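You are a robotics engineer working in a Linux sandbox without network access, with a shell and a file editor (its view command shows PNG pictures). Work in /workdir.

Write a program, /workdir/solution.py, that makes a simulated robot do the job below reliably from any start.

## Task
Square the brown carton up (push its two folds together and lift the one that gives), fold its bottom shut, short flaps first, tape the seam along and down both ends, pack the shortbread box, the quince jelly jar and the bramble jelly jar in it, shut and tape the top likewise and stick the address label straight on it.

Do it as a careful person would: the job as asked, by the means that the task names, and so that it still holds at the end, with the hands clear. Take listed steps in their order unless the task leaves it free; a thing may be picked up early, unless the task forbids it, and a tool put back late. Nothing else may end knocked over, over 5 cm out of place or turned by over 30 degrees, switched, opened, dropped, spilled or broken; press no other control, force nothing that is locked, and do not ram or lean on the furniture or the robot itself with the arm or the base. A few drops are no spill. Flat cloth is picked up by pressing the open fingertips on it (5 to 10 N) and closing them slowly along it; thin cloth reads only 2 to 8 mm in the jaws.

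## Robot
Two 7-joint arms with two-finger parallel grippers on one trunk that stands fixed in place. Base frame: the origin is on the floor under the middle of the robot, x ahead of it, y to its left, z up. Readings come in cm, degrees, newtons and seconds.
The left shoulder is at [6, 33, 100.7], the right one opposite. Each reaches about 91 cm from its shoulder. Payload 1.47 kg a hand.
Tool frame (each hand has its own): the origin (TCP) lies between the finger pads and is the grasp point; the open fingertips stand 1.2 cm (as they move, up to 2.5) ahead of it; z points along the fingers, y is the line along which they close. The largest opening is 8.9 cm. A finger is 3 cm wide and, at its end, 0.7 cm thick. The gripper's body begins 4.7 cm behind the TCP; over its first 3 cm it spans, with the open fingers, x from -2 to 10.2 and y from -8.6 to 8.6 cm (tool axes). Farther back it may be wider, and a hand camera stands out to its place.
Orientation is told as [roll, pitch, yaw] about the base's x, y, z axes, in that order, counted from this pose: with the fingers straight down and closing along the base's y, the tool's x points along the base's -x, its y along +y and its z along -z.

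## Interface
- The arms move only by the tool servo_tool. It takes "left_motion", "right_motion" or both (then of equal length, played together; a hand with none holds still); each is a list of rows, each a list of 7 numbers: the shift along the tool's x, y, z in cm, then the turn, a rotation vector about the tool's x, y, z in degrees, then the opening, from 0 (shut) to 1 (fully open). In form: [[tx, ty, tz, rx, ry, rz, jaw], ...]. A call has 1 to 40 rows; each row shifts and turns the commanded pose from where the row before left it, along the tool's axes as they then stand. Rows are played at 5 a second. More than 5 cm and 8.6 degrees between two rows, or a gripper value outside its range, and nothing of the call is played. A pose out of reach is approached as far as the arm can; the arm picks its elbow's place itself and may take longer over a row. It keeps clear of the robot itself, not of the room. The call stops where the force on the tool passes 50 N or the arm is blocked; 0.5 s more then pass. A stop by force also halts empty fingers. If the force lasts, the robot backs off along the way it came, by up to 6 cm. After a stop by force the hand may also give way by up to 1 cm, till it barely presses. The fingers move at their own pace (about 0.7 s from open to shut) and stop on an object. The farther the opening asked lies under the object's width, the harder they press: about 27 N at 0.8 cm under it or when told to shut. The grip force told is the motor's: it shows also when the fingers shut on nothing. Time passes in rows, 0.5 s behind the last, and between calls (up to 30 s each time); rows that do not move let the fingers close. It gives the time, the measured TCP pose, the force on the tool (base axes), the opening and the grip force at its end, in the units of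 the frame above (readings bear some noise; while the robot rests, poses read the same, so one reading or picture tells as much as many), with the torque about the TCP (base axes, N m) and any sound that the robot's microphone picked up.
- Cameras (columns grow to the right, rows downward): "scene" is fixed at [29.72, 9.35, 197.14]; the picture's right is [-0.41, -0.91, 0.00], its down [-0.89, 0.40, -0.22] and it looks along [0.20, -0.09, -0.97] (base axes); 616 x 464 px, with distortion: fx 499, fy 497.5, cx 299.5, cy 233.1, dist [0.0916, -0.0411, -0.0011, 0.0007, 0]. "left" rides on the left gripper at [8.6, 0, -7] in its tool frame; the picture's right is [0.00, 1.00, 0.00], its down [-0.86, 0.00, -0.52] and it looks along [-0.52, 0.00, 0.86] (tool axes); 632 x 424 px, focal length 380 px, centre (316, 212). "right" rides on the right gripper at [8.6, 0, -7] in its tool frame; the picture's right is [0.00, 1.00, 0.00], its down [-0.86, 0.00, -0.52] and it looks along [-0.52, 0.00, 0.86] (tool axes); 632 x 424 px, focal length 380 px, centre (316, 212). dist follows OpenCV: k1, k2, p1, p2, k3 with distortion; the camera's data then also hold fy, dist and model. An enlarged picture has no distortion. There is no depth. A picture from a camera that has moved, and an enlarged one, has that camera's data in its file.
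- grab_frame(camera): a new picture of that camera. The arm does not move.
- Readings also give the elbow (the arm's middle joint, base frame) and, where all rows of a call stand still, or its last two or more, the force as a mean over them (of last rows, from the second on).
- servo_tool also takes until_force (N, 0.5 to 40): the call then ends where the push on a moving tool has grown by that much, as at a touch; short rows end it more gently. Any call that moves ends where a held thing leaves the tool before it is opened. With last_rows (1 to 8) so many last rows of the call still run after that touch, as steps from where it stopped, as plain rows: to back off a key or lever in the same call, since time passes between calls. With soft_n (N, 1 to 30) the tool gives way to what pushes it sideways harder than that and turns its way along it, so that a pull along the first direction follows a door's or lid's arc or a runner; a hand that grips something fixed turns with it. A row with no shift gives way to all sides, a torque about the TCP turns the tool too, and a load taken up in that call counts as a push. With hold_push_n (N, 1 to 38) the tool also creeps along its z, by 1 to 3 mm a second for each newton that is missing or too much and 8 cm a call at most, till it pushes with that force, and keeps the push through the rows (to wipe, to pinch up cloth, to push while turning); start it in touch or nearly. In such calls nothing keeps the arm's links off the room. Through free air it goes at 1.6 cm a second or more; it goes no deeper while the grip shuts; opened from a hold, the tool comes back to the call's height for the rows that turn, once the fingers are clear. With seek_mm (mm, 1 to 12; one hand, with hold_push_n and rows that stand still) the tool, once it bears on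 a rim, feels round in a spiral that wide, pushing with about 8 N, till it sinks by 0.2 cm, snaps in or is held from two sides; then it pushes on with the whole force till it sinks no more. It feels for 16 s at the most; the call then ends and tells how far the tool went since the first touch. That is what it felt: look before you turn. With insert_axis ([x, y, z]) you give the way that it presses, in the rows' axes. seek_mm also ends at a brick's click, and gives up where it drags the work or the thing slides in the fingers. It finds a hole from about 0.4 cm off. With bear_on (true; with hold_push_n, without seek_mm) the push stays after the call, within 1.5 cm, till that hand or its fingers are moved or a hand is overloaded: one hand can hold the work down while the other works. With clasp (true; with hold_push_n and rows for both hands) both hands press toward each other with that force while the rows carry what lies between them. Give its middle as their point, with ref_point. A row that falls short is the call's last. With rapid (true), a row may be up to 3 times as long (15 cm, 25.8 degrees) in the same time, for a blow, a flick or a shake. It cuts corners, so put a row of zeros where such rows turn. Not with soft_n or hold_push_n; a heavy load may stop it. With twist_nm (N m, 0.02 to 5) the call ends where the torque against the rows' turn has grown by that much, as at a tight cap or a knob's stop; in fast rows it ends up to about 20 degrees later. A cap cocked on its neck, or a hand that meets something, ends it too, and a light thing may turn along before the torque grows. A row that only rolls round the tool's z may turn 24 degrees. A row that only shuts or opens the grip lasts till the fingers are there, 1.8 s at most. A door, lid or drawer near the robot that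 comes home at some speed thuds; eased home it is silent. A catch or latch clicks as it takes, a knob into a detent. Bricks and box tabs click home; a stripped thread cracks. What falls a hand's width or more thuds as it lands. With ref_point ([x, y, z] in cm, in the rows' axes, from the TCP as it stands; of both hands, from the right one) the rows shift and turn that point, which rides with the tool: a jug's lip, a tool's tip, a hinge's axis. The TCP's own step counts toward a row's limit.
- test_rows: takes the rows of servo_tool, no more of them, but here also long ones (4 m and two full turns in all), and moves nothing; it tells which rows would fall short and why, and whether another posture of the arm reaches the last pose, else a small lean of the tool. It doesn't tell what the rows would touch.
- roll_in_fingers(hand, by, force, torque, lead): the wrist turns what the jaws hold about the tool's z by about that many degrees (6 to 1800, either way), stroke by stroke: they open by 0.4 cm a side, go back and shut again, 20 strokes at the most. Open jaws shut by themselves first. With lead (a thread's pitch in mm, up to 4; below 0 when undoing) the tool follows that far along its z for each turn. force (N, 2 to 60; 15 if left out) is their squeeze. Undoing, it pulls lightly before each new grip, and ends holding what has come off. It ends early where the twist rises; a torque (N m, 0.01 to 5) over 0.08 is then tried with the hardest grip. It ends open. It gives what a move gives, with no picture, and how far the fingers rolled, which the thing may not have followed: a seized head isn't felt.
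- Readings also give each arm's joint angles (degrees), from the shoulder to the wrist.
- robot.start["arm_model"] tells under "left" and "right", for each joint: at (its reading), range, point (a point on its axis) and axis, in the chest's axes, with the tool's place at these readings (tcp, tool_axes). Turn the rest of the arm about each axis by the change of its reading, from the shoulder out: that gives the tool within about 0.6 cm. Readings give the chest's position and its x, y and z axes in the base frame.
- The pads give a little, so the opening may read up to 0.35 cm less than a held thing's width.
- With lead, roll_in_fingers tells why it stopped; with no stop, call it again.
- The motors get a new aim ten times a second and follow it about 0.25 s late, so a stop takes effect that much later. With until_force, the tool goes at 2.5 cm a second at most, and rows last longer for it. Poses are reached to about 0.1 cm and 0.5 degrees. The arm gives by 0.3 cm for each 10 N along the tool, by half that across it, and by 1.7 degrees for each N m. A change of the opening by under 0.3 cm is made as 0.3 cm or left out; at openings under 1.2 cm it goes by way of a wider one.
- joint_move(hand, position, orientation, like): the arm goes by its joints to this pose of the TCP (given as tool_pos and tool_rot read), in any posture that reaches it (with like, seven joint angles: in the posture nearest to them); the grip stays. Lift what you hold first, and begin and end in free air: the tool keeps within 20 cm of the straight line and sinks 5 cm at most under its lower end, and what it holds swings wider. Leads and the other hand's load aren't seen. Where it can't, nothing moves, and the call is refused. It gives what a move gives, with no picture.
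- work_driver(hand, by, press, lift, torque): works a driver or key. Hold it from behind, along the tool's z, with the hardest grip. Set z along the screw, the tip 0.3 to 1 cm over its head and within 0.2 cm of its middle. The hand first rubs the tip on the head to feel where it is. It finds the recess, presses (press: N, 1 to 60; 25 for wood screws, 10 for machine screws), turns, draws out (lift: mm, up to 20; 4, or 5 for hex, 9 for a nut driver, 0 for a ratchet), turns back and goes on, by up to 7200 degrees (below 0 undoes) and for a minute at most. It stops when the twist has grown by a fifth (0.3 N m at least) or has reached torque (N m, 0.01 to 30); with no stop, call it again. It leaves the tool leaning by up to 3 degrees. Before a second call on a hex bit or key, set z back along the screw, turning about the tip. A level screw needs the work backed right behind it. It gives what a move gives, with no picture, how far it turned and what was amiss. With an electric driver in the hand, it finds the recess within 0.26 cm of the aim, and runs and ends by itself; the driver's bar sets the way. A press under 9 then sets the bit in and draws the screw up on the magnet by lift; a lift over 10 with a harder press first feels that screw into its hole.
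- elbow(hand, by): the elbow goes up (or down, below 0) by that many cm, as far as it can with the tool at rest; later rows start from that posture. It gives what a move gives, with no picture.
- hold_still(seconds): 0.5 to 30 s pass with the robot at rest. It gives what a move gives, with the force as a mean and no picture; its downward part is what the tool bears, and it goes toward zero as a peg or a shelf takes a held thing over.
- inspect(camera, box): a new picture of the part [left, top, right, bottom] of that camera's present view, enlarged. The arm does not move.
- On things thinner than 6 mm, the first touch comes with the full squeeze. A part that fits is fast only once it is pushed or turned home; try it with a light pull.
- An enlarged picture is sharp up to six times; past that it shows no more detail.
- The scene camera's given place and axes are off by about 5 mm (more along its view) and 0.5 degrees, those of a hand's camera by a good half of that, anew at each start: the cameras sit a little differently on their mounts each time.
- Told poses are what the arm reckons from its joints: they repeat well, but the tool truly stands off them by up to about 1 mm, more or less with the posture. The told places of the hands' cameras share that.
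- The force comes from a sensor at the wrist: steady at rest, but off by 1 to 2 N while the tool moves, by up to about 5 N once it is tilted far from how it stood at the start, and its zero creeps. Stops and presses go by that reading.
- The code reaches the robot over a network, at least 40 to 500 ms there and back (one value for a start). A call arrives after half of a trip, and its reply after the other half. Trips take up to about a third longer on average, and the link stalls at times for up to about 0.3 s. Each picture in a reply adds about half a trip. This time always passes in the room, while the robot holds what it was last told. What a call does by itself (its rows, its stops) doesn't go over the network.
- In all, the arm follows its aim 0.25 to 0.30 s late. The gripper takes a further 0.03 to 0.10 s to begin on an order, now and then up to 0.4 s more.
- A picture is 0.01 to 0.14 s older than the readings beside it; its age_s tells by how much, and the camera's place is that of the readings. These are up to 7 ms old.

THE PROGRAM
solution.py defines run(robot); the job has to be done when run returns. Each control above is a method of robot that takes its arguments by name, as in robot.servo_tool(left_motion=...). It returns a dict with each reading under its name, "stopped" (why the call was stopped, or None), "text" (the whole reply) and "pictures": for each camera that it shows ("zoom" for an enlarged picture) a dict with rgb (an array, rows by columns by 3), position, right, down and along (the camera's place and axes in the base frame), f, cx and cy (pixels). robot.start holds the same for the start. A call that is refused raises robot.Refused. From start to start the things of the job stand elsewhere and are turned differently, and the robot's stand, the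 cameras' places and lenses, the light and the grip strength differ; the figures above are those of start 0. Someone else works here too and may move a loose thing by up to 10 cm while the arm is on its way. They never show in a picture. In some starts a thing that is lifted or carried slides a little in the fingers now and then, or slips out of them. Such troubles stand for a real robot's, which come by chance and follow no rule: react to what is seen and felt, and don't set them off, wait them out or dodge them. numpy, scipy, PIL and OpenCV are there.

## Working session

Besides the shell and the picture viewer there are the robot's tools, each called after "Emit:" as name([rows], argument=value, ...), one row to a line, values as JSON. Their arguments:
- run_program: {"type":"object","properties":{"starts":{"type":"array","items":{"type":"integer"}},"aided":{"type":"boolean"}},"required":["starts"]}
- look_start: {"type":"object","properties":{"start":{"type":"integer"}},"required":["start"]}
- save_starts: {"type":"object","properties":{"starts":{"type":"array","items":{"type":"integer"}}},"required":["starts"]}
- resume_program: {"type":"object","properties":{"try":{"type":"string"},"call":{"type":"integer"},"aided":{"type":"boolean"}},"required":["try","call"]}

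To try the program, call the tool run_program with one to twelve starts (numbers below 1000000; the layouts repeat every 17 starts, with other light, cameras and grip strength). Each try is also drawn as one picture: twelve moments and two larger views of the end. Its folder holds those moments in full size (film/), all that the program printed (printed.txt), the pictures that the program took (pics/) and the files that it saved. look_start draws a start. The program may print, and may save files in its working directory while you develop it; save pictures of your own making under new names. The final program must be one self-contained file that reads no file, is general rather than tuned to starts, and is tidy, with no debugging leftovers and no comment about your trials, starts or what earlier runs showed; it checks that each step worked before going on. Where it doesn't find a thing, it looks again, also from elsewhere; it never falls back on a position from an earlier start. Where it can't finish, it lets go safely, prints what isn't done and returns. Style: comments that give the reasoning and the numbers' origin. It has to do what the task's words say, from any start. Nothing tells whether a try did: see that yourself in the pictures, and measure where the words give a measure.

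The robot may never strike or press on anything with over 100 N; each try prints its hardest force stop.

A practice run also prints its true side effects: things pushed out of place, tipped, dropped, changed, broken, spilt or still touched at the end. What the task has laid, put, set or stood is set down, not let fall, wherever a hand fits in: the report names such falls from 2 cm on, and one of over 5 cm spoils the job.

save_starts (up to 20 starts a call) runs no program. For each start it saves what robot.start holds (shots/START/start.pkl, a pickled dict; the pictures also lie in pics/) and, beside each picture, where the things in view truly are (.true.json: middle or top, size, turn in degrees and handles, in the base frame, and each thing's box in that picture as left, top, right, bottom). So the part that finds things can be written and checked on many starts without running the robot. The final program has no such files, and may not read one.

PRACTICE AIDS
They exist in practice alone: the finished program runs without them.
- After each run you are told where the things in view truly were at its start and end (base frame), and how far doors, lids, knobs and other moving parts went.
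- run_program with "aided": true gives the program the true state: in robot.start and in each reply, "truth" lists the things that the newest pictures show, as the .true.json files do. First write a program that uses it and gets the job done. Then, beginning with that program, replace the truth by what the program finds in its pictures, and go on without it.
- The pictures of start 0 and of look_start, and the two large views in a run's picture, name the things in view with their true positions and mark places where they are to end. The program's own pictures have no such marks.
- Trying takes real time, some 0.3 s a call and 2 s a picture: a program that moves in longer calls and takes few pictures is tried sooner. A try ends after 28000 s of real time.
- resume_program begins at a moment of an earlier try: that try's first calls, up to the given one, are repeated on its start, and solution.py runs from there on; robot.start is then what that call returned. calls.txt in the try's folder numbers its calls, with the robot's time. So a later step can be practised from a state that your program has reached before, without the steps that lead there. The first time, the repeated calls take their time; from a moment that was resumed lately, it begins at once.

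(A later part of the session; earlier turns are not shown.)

```bash
cd /workdir && ls && wc -l src/*
```

```text
__pycache__
dev
pics
runs
shots
solution.py
src
start0
tmp
   81 src/dbg.py
    5 src/lg
   15 src/mk
   80 src/p0_head.py
  297 src/p1_see.py
  193 src/p2_move.py
  947 src/p3_job.py
    8 src/x1.py
   17 src/x2.py
 1643 total
```

```bash
cd /workdir && cat src/p0_head.py && cat src/p2_move.py
```

```text
"""Makes up the flat carton, packs it, tapes it and labels it.

Lengths are in cm, angles in degrees and forces in newtons, in the base frame.
The file has four parts: geometry, seeing, moving, and the steps of the job.
"""
import contextlib
import math
import re
from collections import namedtuple

import cv2
import numpy as np
from scipy.spatial.transform import Rotation

# ---------------------------------------------------------------- geometry

X, Y, UP = np.eye(3)
HANDS = ("left", "right")
SHOULDER = {"left": np.array([6, 33, 100.7]), "right": np.array([6, -33, 100.7])}
FINGERS_DOWN = np.diag([-1.0, 1.0, -1.0])  # the tool's axes at roll, pitch and yaw 0

# The carton, measured on it. Its creases lie in the board's inner face.
LENGTH, WIDTH, BOARD, FLAP = 21.0, 12.0, 0.35, 6.1
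LONG_WALL, SHORT_WALL = 9.1, 8.4  # the short flaps are creased one board lower at each end
OPEN_END = LONG_WALL / 2 + FLAP  # from the walls' middle to the rim of open flaps
SHUT_END = LONG_WALL / 2 + BOARD  # and to the outside of shut ones
SIDE = WIDTH / 2 + BOARD
END = LENGTH / 2 + BOARD


class Failed(Exception):
    """A step did not work and cannot be made good."""


def vec(*values):
    return np.array(values, float)


def unit(v):
    return np.asarray(v, float) / np.linalg.norm(v)


def sind(angle):
    return math.sin(math.radians(angle))


def cosd(angle):
    return math.cos(math.radians(angle))


def wrap(angle, period=360):
    return (angle + period / 2) % period - period / 2


def heading(yaw):
    return vec(cosd(yaw), sind(yaw), 0)


def bearing(v):
    return math.degrees(math.atan2(v[1], v[0]))


def flat_distance(a, b):
    return math.hypot(a[0] - b[0], a[1] - b[1])


def turn(axis, angle):
    return cv2.Rodrigues(unit(axis) * math.radians(angle))[0]


def rpy(roll, pitch, yaw):
    return Rotation.from_euler("xyz", [roll, pitch, yaw], degrees=True).as_matrix() @ FINGERS_DOWN


def frame(z, x):
    """Axes with the given z, and x as near to the given one as can be."""
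    z = unit(z)
    x = unit(x - z * np.dot(x, z))
    return np.column_stack([x, np.cross(z, x), z])


# ---------------------------------------------------------------- moving

Pose = namedtuple("Pose", "at axes jaw", defaults=(None,))  # of the TCP; jaw None: as it is
STROKE = 8.88  # the jaws' full opening
HALF_FINGER = 1.5
MOST_ROWS = 40  # in one call
CAMERA_AT = vec(8.6, 0, -7)  # in the tool's frame, with the picture's right, down and depth
CAMERA_AXES = np.array([[0, 1, 0], [-0.856, 0, -0.517], [-0.517, 0, 0.856]])
READY = {"left": vec(55, 31, 106), "right": vec(55, -31, 106)}  # 10 cm above the tallest carton
EASY_JOINTS = (0, 10, 0, 100, 0, 70, 0)  # elbow up and every joint far from its ends
# From the arm's model: upper arm and forearm (65) less a margin, and the wrist's middle,
# which lies behind the TCP and beside the tool's axis.
ARM, WRIST, WRIST_OFFSET = 63.0, 24.7, 7.6


class Setback(Exception):
    """A move went otherwise than meant; the step may be tried afresh."""


class Dropped(Setback):
    """The held thing has left the fingers."""


def tips_at(point, axes, jaw):
    """The pose that has the middle between the fingertips at point.

    The fingers swing on links of 5.5 cm, so they reach farther the more they close.
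    """
    ahead = math.sqrt(5.5 ** 2 - (jaw * STROKE / 2 - 0.9) ** 2) - 2.98
    return Pose(point - axes[:, 2] * ahead, axes, jaw)


def camera_at(eye, target, up=X):
    """The pose, with open fingers, from which the hand's camera looks from eye at target."""
    along = unit(target - eye)
    right = unit(np.cross(along, up))
    axes = np.column_stack([right, np.cross(along, right), along]) @ CAMERA_AXES
    axes = Rotation.from_matrix(axes).as_matrix()
    return Pose(eye - axes @ CAMERA_AT, axes, 1)


def shifted(pose, shift, jaw=None):
    return Pose(pose.at + shift, pose.axes, pose.jaw if jaw is None else jaw)


def within_reach(hand, pose):
    """The pose, drawn in toward the shoulder as far as the arm needs."""
    wrist = pose.at - pose.axes[:, 2] * WRIST - SHOULDER[hand]
    beyond = math.hypot(*wrist[:2]) - WRIST_OFFSET - math.sqrt(ARM ** 2 - wrist[2] ** 2)
    return shifted(pose, -heading(bearing(wrist)) * max(0, beyond))


class Arms:
    """Moves the hands through poses in the base frame and keeps track of where they are told to be.

    That is not where they are: the arms give like springs, and a push is made by aiming
    into the thing.
    """

    def __init__(self, robot):
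        self.robot = robot
        self.last = robot.start
        self.aim = {hand: Pose(None, None, 1) for hand in HANDS}
        self.carrying = None  # the hand that holds a thing; no move changes its grip
        self.heard = []
        self.settle()

    def measured(self, hand):
        return Pose(vec(*self.last[hand + "_tool_pos"]), rpy(*self.last[hand + "_tool_rot"]), self.aim[hand].jaw)

    def force(self, hand):
        return vec(*self.last[hand + "_ft_force"])

    def width(self, hand):
        return self.last[hand + "_grip_width"]

    def settle(self, hands=HANDS):
        """Takes the measured pose for the aim, as the robot does after a stop."""
        for hand in hands:
            self.aim[hand] = self.measured(hand)

    def note(self, reply):
        """Takes in a move's reply, and returns why it was stopped, if it was."""
        self.last = reply
        self.heard += re.findall(r"rip|snap|thud", " ".join(re.findall(r"heard: (.*)", reply["text"])))
        hand = self.carrying
        if hand and re.search(rf"\({hand} hand\): the held thing left|^(?!.*hand\)).*held thing left", reply["stopped"] or ""):
            self.carrying = None
            self.settle()
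            raise Dropped(f"the {hand} hand lost what it held")
        return reply["stopped"]

    def interpolate(self, paths, step, swing):
        """One pose a row for each hand; the hands pass their n-th waypoints together."""
        trails = {hand: [self.aim[hand]] for hand in paths}
        for k in range(max(map(len, paths.values()))):
            legs = {}
            for hand, path in paths.items():
                here, there = trails[hand][-1], path[min(k, len(path) - 1)]
                legs[hand] = (here, there.at - here.at, Rotation.from_matrix(here.axes.T @ there.axes).as_rotvec(),
                              here.jaw if there.jaw is None or hand == self.carrying else there.jaw)
            count = max(1, *(math.ceil(max(np.linalg.norm(shift) / step, np.degrees(np.linalg.norm(spin)) / swing))
                             for _, shift, spin, _ in legs.values()))
            for hand, (here, shift, spin, jaw) in legs.items():
                trails[hand] += [Pose(here.at + shift * s, here.axes @ cv2.Rodrigues(spin * s)[0], jaw)
                                 for s in np.arange(1, count + 1) / count]
        return {hand: trail[1:] for hand, trail in trails.items()}

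    def rows(self, hand, trail):
        rows = []
        for here, there in zip([self.aim[hand]] + trail, trail):
            spin = Rotation.from_matrix(here.axes.T @ there.axes).as_rotvec(degrees=True)
            rows.append([float(v) for v in (*here.axes.T @ (there.at - here.at), *spin, min(1, max(0, there.jaw)))])
        return rows

    def move(self, step=4.0, swing=8.0, touch=None, **paths):
        """Plays lists of poses (left=, right=), at most step cm and swing degrees a row.

        With touch, it ends where the push has grown by that much, and returns whether it did.
        """
        trails, shortfalls = self.interpolate(paths, step, swing), 0
        while trails:
            motions = {hand + "_motion": self.rows(hand, trail[:MOST_ROWS]) for hand, trail in trails.items()}
            before = dict(self.aim)
            stop = self.note(self.robot.servo_tool(**motions, **({"until_force": touch} if touch else {})))
            text = self.last["text"]
            row = re.search(r"(?:stopped in|as far as the arm can:) row (\d+)", text)
            done = min(int(row[1]) if row else MOST_ROWS, *map(len, trails.values()))
            self.aim.update({hand: trail[done - 1] for hand, trail in trails.items()})
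            short = re.findall(r"(left|right) hand out of reach", text)
            self.settle(HANDS if stop else short)
            shortfalls += bool(short)
            if "as was asked" in text:
                return True
            if stop and "left the tool" not in text:
                raise Setback(f"the arm was stopped: {stop}")
            if "leant on" in text or shortfalls > 2:
                raise Setback("the arm met something or fell short")
            rest = {hand: trail[done:] for hand, trail in trails.items() if trail[done:]}
            if stop:
                # Card that only passed between the fingers counts as held too. Go on, and
                # give a resting hand back the push that the stop took from it.
                rest = {hand: trails[hand][done - 1:] if hand in trails else [before[hand]] for hand in HANDS}
            trails = rest and self.interpolate(rest, step * 1.05, swing * 1.05)
        return False

    def go(self, hand, *poses, **options):
        return self.move(**{hand: poses}, **options)

    def shift(self, hand, shift, **options):
        return self.go(hand, shifted(self.aim[hand], shift), **options)

    def approach(self, **options):
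        """A move through what should be free air. 10 N is twice the sensor's error on the move."""
        if self.move(touch=10, **options):
            raise Setback("something was in the way")

    def grip(self, hand, jaw):
        self.go(hand, *[self.aim[hand]._replace(jaw=jaw)] * 2)

    def press(self, hand, normal, force, zero, stiffness=15, limit=2.5):
        """Creeps against a face until it pushes back with that force; at most limit cm."""
        gone = 0
        for _ in range(14):
            missing = force - (self.force(hand) - zero) @ normal
            if abs(missing) < max(1, 0.12 * force):
                break
            creep = float(np.clip(missing / stiffness, -0.5, 0.5))
            gone += creep
            if gone > limit:
                raise Setback("what was to be pressed gave way")
            self.shift(hand, -normal * creep)
        return gone

    def travel(self, hand, pose, like=EASY_JOINTS):
        """A long way through free air. It goes by the joints, which rows would wind up to their ends."""
        pose = within_reach(hand, pose)
        angles = Rotation.from_matrix(pose.axes @ FINGERS_DOWN).as_euler("xyz", degrees=True)
        try:
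            stop = self.note(self.robot.joint_move(hand=hand, position=pose.at.tolist(), orientation=angles.tolist(),
                                                   like=[float(q) for q in like]))
        except self.robot.Refused as refusal:
            raise Setback(f"the {hand} arm finds no way: {refusal}") from None
        self.settle(HANDS if stop else [hand])
        if stop:
            raise Setback(f"the arm was stopped: {stop}")
        if pose.jaw not in (None, self.aim[hand].jaw):
            self.grip(hand, pose.jaw)

    def ready(self, hand):
        if np.linalg.norm(self.aim[hand].at - READY[hand]) > 1:
            self.travel(hand, Pose(READY[hand], rpy(0, 0, 180)))
```

```bash
cd /workdir && cat src/p1_see.py
```

```text
# ---------------------------------------------------------------- seeing
#
# Only the hands' cameras are used: they are the truer ones and can go close.
# Each thing is a set of convex bodies of one colour. Its outline is first slid
# over a plan of the table, and then drawn onto the edges in the pictures.

PLAN_STEP = 0.5
PLAN_X = np.arange(35, 105, PLAN_STEP)  # all that the arms reach, and a margin
PLAN_Y = np.arange(-100, 100, PLAN_STEP)
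MOUNT_ERROR = vec(*[math.radians(0.3)] * 3, 0.25, 0.25, 0.5)  # of a hand's camera, as specified


class View:
    """A picture with its pixels sorted by colour."""

    def __init__(self, picture, mount):
        self.mount = mount  # turn and shift that correct the camera's told place; shared
        self.eye = vec(*picture["position"])
        self.axes = np.array([picture[k] for k in ("right", "down", "along")], float)
        self.focal, self.centre = picture["f"], vec(picture["cx"], picture["cy"])
        self.size = picture["rgb"].shape[:2]
        # Log ratios of the channels, less those of the green table top, depend neither on
        # the light's strength nor on its cast. The limits lie midway between the colours.
        logs = np.log(cv2.GaussianBlur(picture["rgb"].astype(np.float32), (0, 0), 0.8) + 4)
        light, red, blue = logs[..., 1], logs[..., 0] - logs[..., 1], logs[..., 2] - logs[..., 1]
        top = (abs(red + 0.12) < 0.16) & (abs(blue + 0.2) < 0.22) & (red + blue < -0.12) & (light > 3.8)
        if not top.any():
            top[:] = True
        light, red, blue = (c - np.median(c[top]) for c in (light, red, blue))
        self.light, self.red, self.blue = light, red, blue
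        table = (red > -0.25) & (red - blue < 0.33) & (red + blue < 0.14) & (blue < 0.16) & (light > -1.2)
        dark = (light < -0.9) & (abs(red) < 0.6) & ~table
        white = (light > 0.3) & (red + blue > 0.08) & (red < 0.4)
        self.masks = {
            "table": table,
            "ground": table | ((red > 0.4) & (red < 0.95) & (blue > -0.36 * red) & (light > -1.5)),  # or the floor
            "dark": dark,
            "card": (red > 0.15) & (red < 0.9) & (blue < -0.42 * red) & (red - blue > 0.33),
            "red": ((red + 2.5 * blue > 0.9) & (red > 0.5) & (light + red > -0.7)
                    | (red > 0.38) & (blue > 0.08) & (light > -0.2)),  # or pink with glare
            "blue": (blue - red > 0.35) & (blue > 0.2) & (red < 0),
            "green": (red < -0.25) & (blue < 0),
            "white": white,
        }
        for name in ("red", "blue", "white"):  # print and glare count as part of a thing
            mask = cv2.medianBlur(self.masks[name].astype(np.uint8), 3)
            for rim in cv2.findContours(mask, cv2.RETR_EXTERNAL, cv2.CHAIN_APPROX_SIMPLE)[0]:
                hull = cv2.convexHull(rim)
                whole = cv2.contourArea(rim) > 0.8 * cv2.contourArea(hull)
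                cv2.drawContours(mask, [hull if whole else rim], -1, 1, cv2.FILLED)
            self.masks[name] = mask > 0
        # The box is green round white panels, which join its parts where glare has split them.
        green = cv2.medianBlur(self.masks["green"].astype(np.uint8), 3)
        _, patches = cv2.connectedComponents(cv2.dilate(green | self.masks["white"], np.ones((5, 5), np.uint8)))
        for patch in np.unique(patches[green > 0]):
            cv2.fillConvexPoly(green, cv2.convexHull(cv2.findNonZero(green * (patches == patch))), 1)
        self.masks["green"] = green > 0

    def against(self, colour):
        """Where a thing of that colour surely is not.

        Card bears tape and print and has dark edges; glare may whiten any colour.
        """
        if colour == "card":
            return self.masks["ground"]
        return ~self.masks[colour] & ((self.light < 0.3) | (colour == "white"))

    def project(self, points, mount=None):
        mount = self.mount if mount is None else mount
        local = (points - self.eye) @ self.axes.T
        local = local + np.cross(mount[:3], local) + mount[3:]
        return self.centre - 0.5 + self.focal * local[..., :2] / np.maximum(local[..., 2:], 1)

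    def sample(self, image, pixels):
        """The image at these pixels; zero outside the picture."""
        return cv2.remap(image.astype(np.float32), pixels.astype(np.float32), None, cv2.INTER_LINEAR)

    def plan(self, image, height):
        """The image laid onto the plan's grid at that height."""
        grid = np.dstack(np.broadcast_arrays(PLAN_X[:, None], PLAN_Y[None], height))
        return self.sample(image, self.project(grid))


def slab(corner, *edges):
    return np.array([corner + i * edges[0] + j * edges[1] + k * edges[2]
                     for i in (0, 1) for j in (0, 1) for k in (0, 1)])


def block(middle, size):
    return slab(vec(*middle) - vec(*size) / 2, *np.diag(size))


def drum(middle, radius, low, high):
    return np.array([vec(*middle, z) + heading(a) * radius for a in range(0, 360, 15) for z in (low, high)])


def carton_bodies(skew, first, second):
    """The twelve panels: x along the carton, z toward the first end, origin between the walls.

    skew is the angle between the walls; first and second are how far the flaps of the two
    ends are folded in, in the order front (-y), +x, back, -x.
    """
    across = heading(skew) * WIDTH
    start = -X * LENGTH / 2 - Y * WIDTH / 2
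    corners = [start, start + X * LENGTH, start + X * LENGTH + across, start + across]
    bodies = []
    for i in range(4):
        a, b = corners[i], corners[(i + 1) % 4]
        along = unit(b - a)
        out = vec(along[1], -along[0], 0)
        height = SHORT_WALL if i % 2 else LONG_WALL
        lap, inset = 0.15, 0.22  # a wall runs on past its crease; a flap stops short of it
        bodies.append(slab(a - along * lap - UP * height / 2, b - a + 2 * lap * along, UP * height, out * BOARD))
        for end, angle in ((UP, first[i]), (-UP, second[i])):
            bodies.append(slab(a + along * inset + end * height / 2, b - a - 2 * inset * along,
                               (end * cosd(angle) - out * sind(angle)) * FLAP,
                               (out * cosd(angle) + end * sind(angle)) * BOARD))
    return bodies


# bodies(*form) gives the bodies over the origin on the table. form holds the expected values
# of what may bend, slack their spread. level is the height at which the plan is searched,
# period the turn after which the thing looks the same (0 if round).
Shape = namedtuple("Shape", "colour bodies level period form slack", defaults=((), ()))
Found = namedtuple("Found", "at yaw form match")


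def lying(skew, slack, far_shut=False):
    """The carton on a long wall, its origin under that wall's middle; form: skew, flaps."""
    def bodies(skew, *flaps):
        onto_side = np.array([[1, 0, 0], [0, 0, -1], [0, 1, 0]])
        return [b @ onto_side.T + UP * SIDE for b in carton_bodies(skew, flaps[:4], flaps[4:])]
    flaps = [0] * 4 + [90 * far_shut] * 4
    return Shape("card", bodies, 0.5 + 6 * sind(skew), 360 if far_shut or skew < 80 else 180,
                 (skew, *flaps), (slack, *[0.1 + slack / 4] * 8))


def standing(foot, long=0, short=0, slack=6):
    """The carton on an end, foot under the walls' middle; form: skew, upper flaps, lower flaps."""
    def bodies(skew, *flaps):
        return [b - X * WIDTH / 2 * cosd(skew) + UP * foot for b in carton_bodies(skew, flaps[:4], flaps[4:])]
    lower, give = (90, 0.1) if foot == SHUT_END else (0, 2)
    return Shape("card", bodies, foot, 180, (90, long, short, long, short, *[lower] * 4),
                 (1.5, *[slack] * 4, *[give] * 4))


# The other things, measured on them. The gun's origin is under the middle of its handle.
LABEL_HEIGHT = 7.5
FLAT, SQUARED = lying(2, 0.5), lying(85, 5)
GUN = Shape("red", lambda: [block((0.6, 0, 2.9), (12.8, 1.9, 2.6)), drum((12.95, 2.78), 3.58, 5.35, 5.45)], 5, 360)
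LABEL = Shape("white", lambda z: [block((0, 0, z), (10, 5.6, 0.02))], LABEL_HEIGHT, 180, (LABEL_HEIGHT,), (0.1,))
SHORTBREAD = Shape("green", lambda: [block((0, 0, 2.25), (11, 5, 4.5))], 3, 180)
QUINCE, BRAMBLE = (Shape(c, lambda: [drum((0, 0), 2.25, 5.0, 6.0)], 5.5, 0) for c in ("red", "blue"))


def placed(shape, table, x, y, yaw, *form):
    spin = turn(UP, yaw).T
    return [b @ spin + vec(x, y, table) for b in shape.bodies(*form)]


def silhouette(size, outlines):
    mask = np.zeros(size, np.uint8)
    for points in outlines:
        cv2.fillConvexPoly(mask, cv2.convexHull(np.round(points * 16).astype(np.int32)), 1, shift=4)
    return mask


def search_plan(views, shape, table, guess, yaws, radius):
    """The x, y and yaw at which the thing's colour best fills its outline and ends at it."""
    level = table + shape.level
    evidence = []
    for view in views:
        mine = view.masks[shape.colour]
        hidden = view.masks["dark"] & ~mine & (shape.colour != "white")  # behind a finger
        evidence.append(view.plan(np.where(mine, 1, -1) * ~hidden, level))
    witnesses = sum(view.plan(np.ones(view.size), level) for view in views)
    allowed = np.hypot(PLAN_X[:, None] - guess[0], PLAN_Y[None] - guess[1]) < radius
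    half = 60  # cells; the flat carton reaches 25 cm from its origin
    best = (-np.inf,)
    for yaw in yaws:
        bodies = placed(shape, table, *guess[:2], yaw, *shape.form)
        score = 0
        for view, seen in zip(views, evidence):
            cast = [view.eye + (b - view.eye) * (level - view.eye[2]) / (b[:, 2:] - view.eye[2]) for b in bodies]
            inner = silhouette((2 * half + 1,) * 2, [(c[:, 1::-1] - guess[1::-1]) / PLAN_STEP + half for c in cast])
            ring = cv2.dilate(inner, np.ones((5, 5), np.uint8)) - inner
            pattern = (inner / inner.sum() - ring / ring.sum()).astype(np.float32)
            score = score + cv2.filter2D(seen, -1, pattern, borderType=cv2.BORDER_CONSTANT)
        score /= np.maximum(1, cv2.filter2D(witnesses, -1, abs(pattern) / 2))  # the mean over the views
        i, j = np.unravel_index(np.argmax(np.where(allowed, score, -np.inf)), allowed.shape)
        best = max(best, (score[i, j], PLAN_X[i], PLAN_Y[j], yaw))
    return vec(*best[1:])


def edge_matches(view, shape, bodies, span):
    """Points on the outline (as weights on the bodies' corners), their outward normals, and how
    many pixels out from each the picture's edge lies (nan where there is none within span)."""
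    outlines = [view.project(b) for b in bodies]
    corners = np.vstack(outlines)
    weights, normals, first = [], [], 0
    for points in outlines:
        hull = cv2.convexHull(points.astype(np.float32), returnPoints=False).ravel() + first
        for i, j in zip(hull, np.roll(hull, -1)):
            step = corners[j] - corners[i]
            count = int(np.clip(np.linalg.norm(step) / 4 + 0.5, 0, 100))
            for share in (np.arange(count) + 0.5) / max(count, 1):
                row = np.zeros(len(corners))
                row[[i, j]] = 1 - share, share
                weights.append(row)
                normals.append(unit(step) @ [[0, -1], [1, 0]])
        first += len(points)
    weights, normals = np.reshape(weights, (-1, len(corners))), np.reshape(normals, (-1, 2))
    if len(weights):
        beyond = (weights @ corners)[:, None] + normals[:, None] * vec(2, 4)[:, None]
        free = view.sample(1 - silhouette(view.size, outlines), beyond).min(1) > 0.6
        weights, normals = weights[free], normals[free]
    if not len(weights):
        return weights, normals, np.zeros(0)
    steps = np.arange(-span - 3, span + 4.0)
    lines = (weights @ corners)[:, None] + normals[:, None] * steps[:, None]
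    mine = view.sample(view.masks[shape.colour], lines)
    rest = view.sample(view.against(shape.colour), lines)
    edge = ((rest[:, 3:-3] < 0.5) & (rest[:, 4:-2] >= 0.5) & (rest[:, 6:] >= 0.5)
            & (np.maximum(mine[:, :-6], mine[:, 2:-4]) > 0.5))
    where = steps[3:-3] + (0.5 - rest[:, 3:-3]) / np.maximum(rest[:, 4:-2] - rest[:, 3:-3], 1e-3)
    where = np.where(edge, where, np.inf)
    offsets = where[np.arange(len(where)), np.argmin(abs(where), 1)]
    return weights, normals, np.where(np.isfinite(offsets), offsets, np.nan)


def agreement(views, shape, bodies):
    """Near 1 if the colour fills the outline and ends there, to 0.3 cm; parts out of view count against it."""
    right = wrong = in_view = 0
    for view in views:
        outlines = [view.project(b) for b in bodies]
        corners = np.vstack(outlines)
        in_view += np.mean(np.all((corners > 0) & (corners < view.size[::-1]), 1))
        inside = silhouette(view.size, outlines)
        cm = view.focal / np.linalg.norm(bodies[0].mean(0) - view.eye)
        depth, gap = (cv2.distanceTransform(m, cv2.DIST_L2, 3) / cm for m in (inside, 1 - inside))
        mine = view.masks[shape.colour]
        hidden = view.masks["dark"] & ~mine
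        right += np.sum(mine & (depth > 0))
        wrong += (np.sum(view.against(shape.colour) & ~hidden & (depth > 0.3)) + np.sum(mine & (gap > 0.3) & (gap < 2))
                  + 0.1 * np.sum(hidden & (depth > 0.3)))
    return min(1, in_view) * right / max(1, right + 5 * wrong)


def fit(views, shape, table, pose, mounts=()):
    """Draws the outline onto the pictures' edges by robust least squares, from pose on.

    The given camera mounts are fitted along with it and corrected in place.
    """
    own = 3 + len(shape.form)
    values = np.concatenate([pose, shape.form, *mounts])
    prior = np.concatenate([pose, shape.form, np.zeros(6 * len(mounts))])
    spread = np.concatenate([[5, 5, 20], shape.slack, *[MOUNT_ERROR] * len(mounts)])

    def projected(values):
        corners = np.vstack(placed(shape, table, *values[:own]))
        trial = {id(m): values[own + 6 * k:own + 6 * k + 6] for k, m in enumerate(mounts)}
        return [view.project(corners, trial.get(id(view.mount))) for view in views]

    for span in (18, 14, 10, 7, 5, 4, 3, 3):
        bodies = placed(shape, table, *values[:own])
        matches = [edge_matches(view, shape, bodies, span) for view in views]
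        offsets = np.concatenate([m[2] for m in matches])
        seen = np.isfinite(offsets)
        if seen.sum() < 12:
            return Found(vec(*values[:2], table), values[2], values[3:own], 0.0)

        def outward(values):
            return np.concatenate([np.sum(w @ p * n, 1) for (w, n, _), p in zip(matches, projected(values))])[seen]

        base = outward(values)
        slope = np.array([outward(values + d) - base for d in np.diag(spread * 1e-3)]).T * 1e3
        step = np.zeros(len(values))
        for _ in range(4):
            # Neighbours on one edge share their error, so each counts as good to 2 pixels only.
            trust = 1 / (1 + ((offsets[seen] - slope @ step) / (span / 3)) ** 2) / 2 ** 2
            step = np.linalg.solve(slope.T * trust @ slope + np.eye(len(step)),
                                   slope.T * trust @ offsets[seen] + (prior - values) / spread)
        values = values + step * spread
        for k, mount in enumerate(mounts):
            mount[:] = values[own + 6 * k:own + 6 * k + 6]
    match = agreement(views, shape, placed(shape, table, *values[:own]))
    return Found(vec(*values[:2], table), values[2], values[3:own], match)


def find(views, shape, table, guess, yaw=0, radius=200, yaw_range=180):
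    """Looks for the thing within radius of guess and yaw_range of yaw."""
    reach = min(yaw_range, shape.period / 2)
    x, y, yaw = search_plan(views, shape, table, guess, yaw + np.arange(-reach, reach + 1, 10), radius)
    yaws = yaw + np.arange(-6, 7, 3) if shape.period else [0]
    return fit(views, shape, table, search_plan(views, shape, table, vec(x, y), yaws, 5))
```

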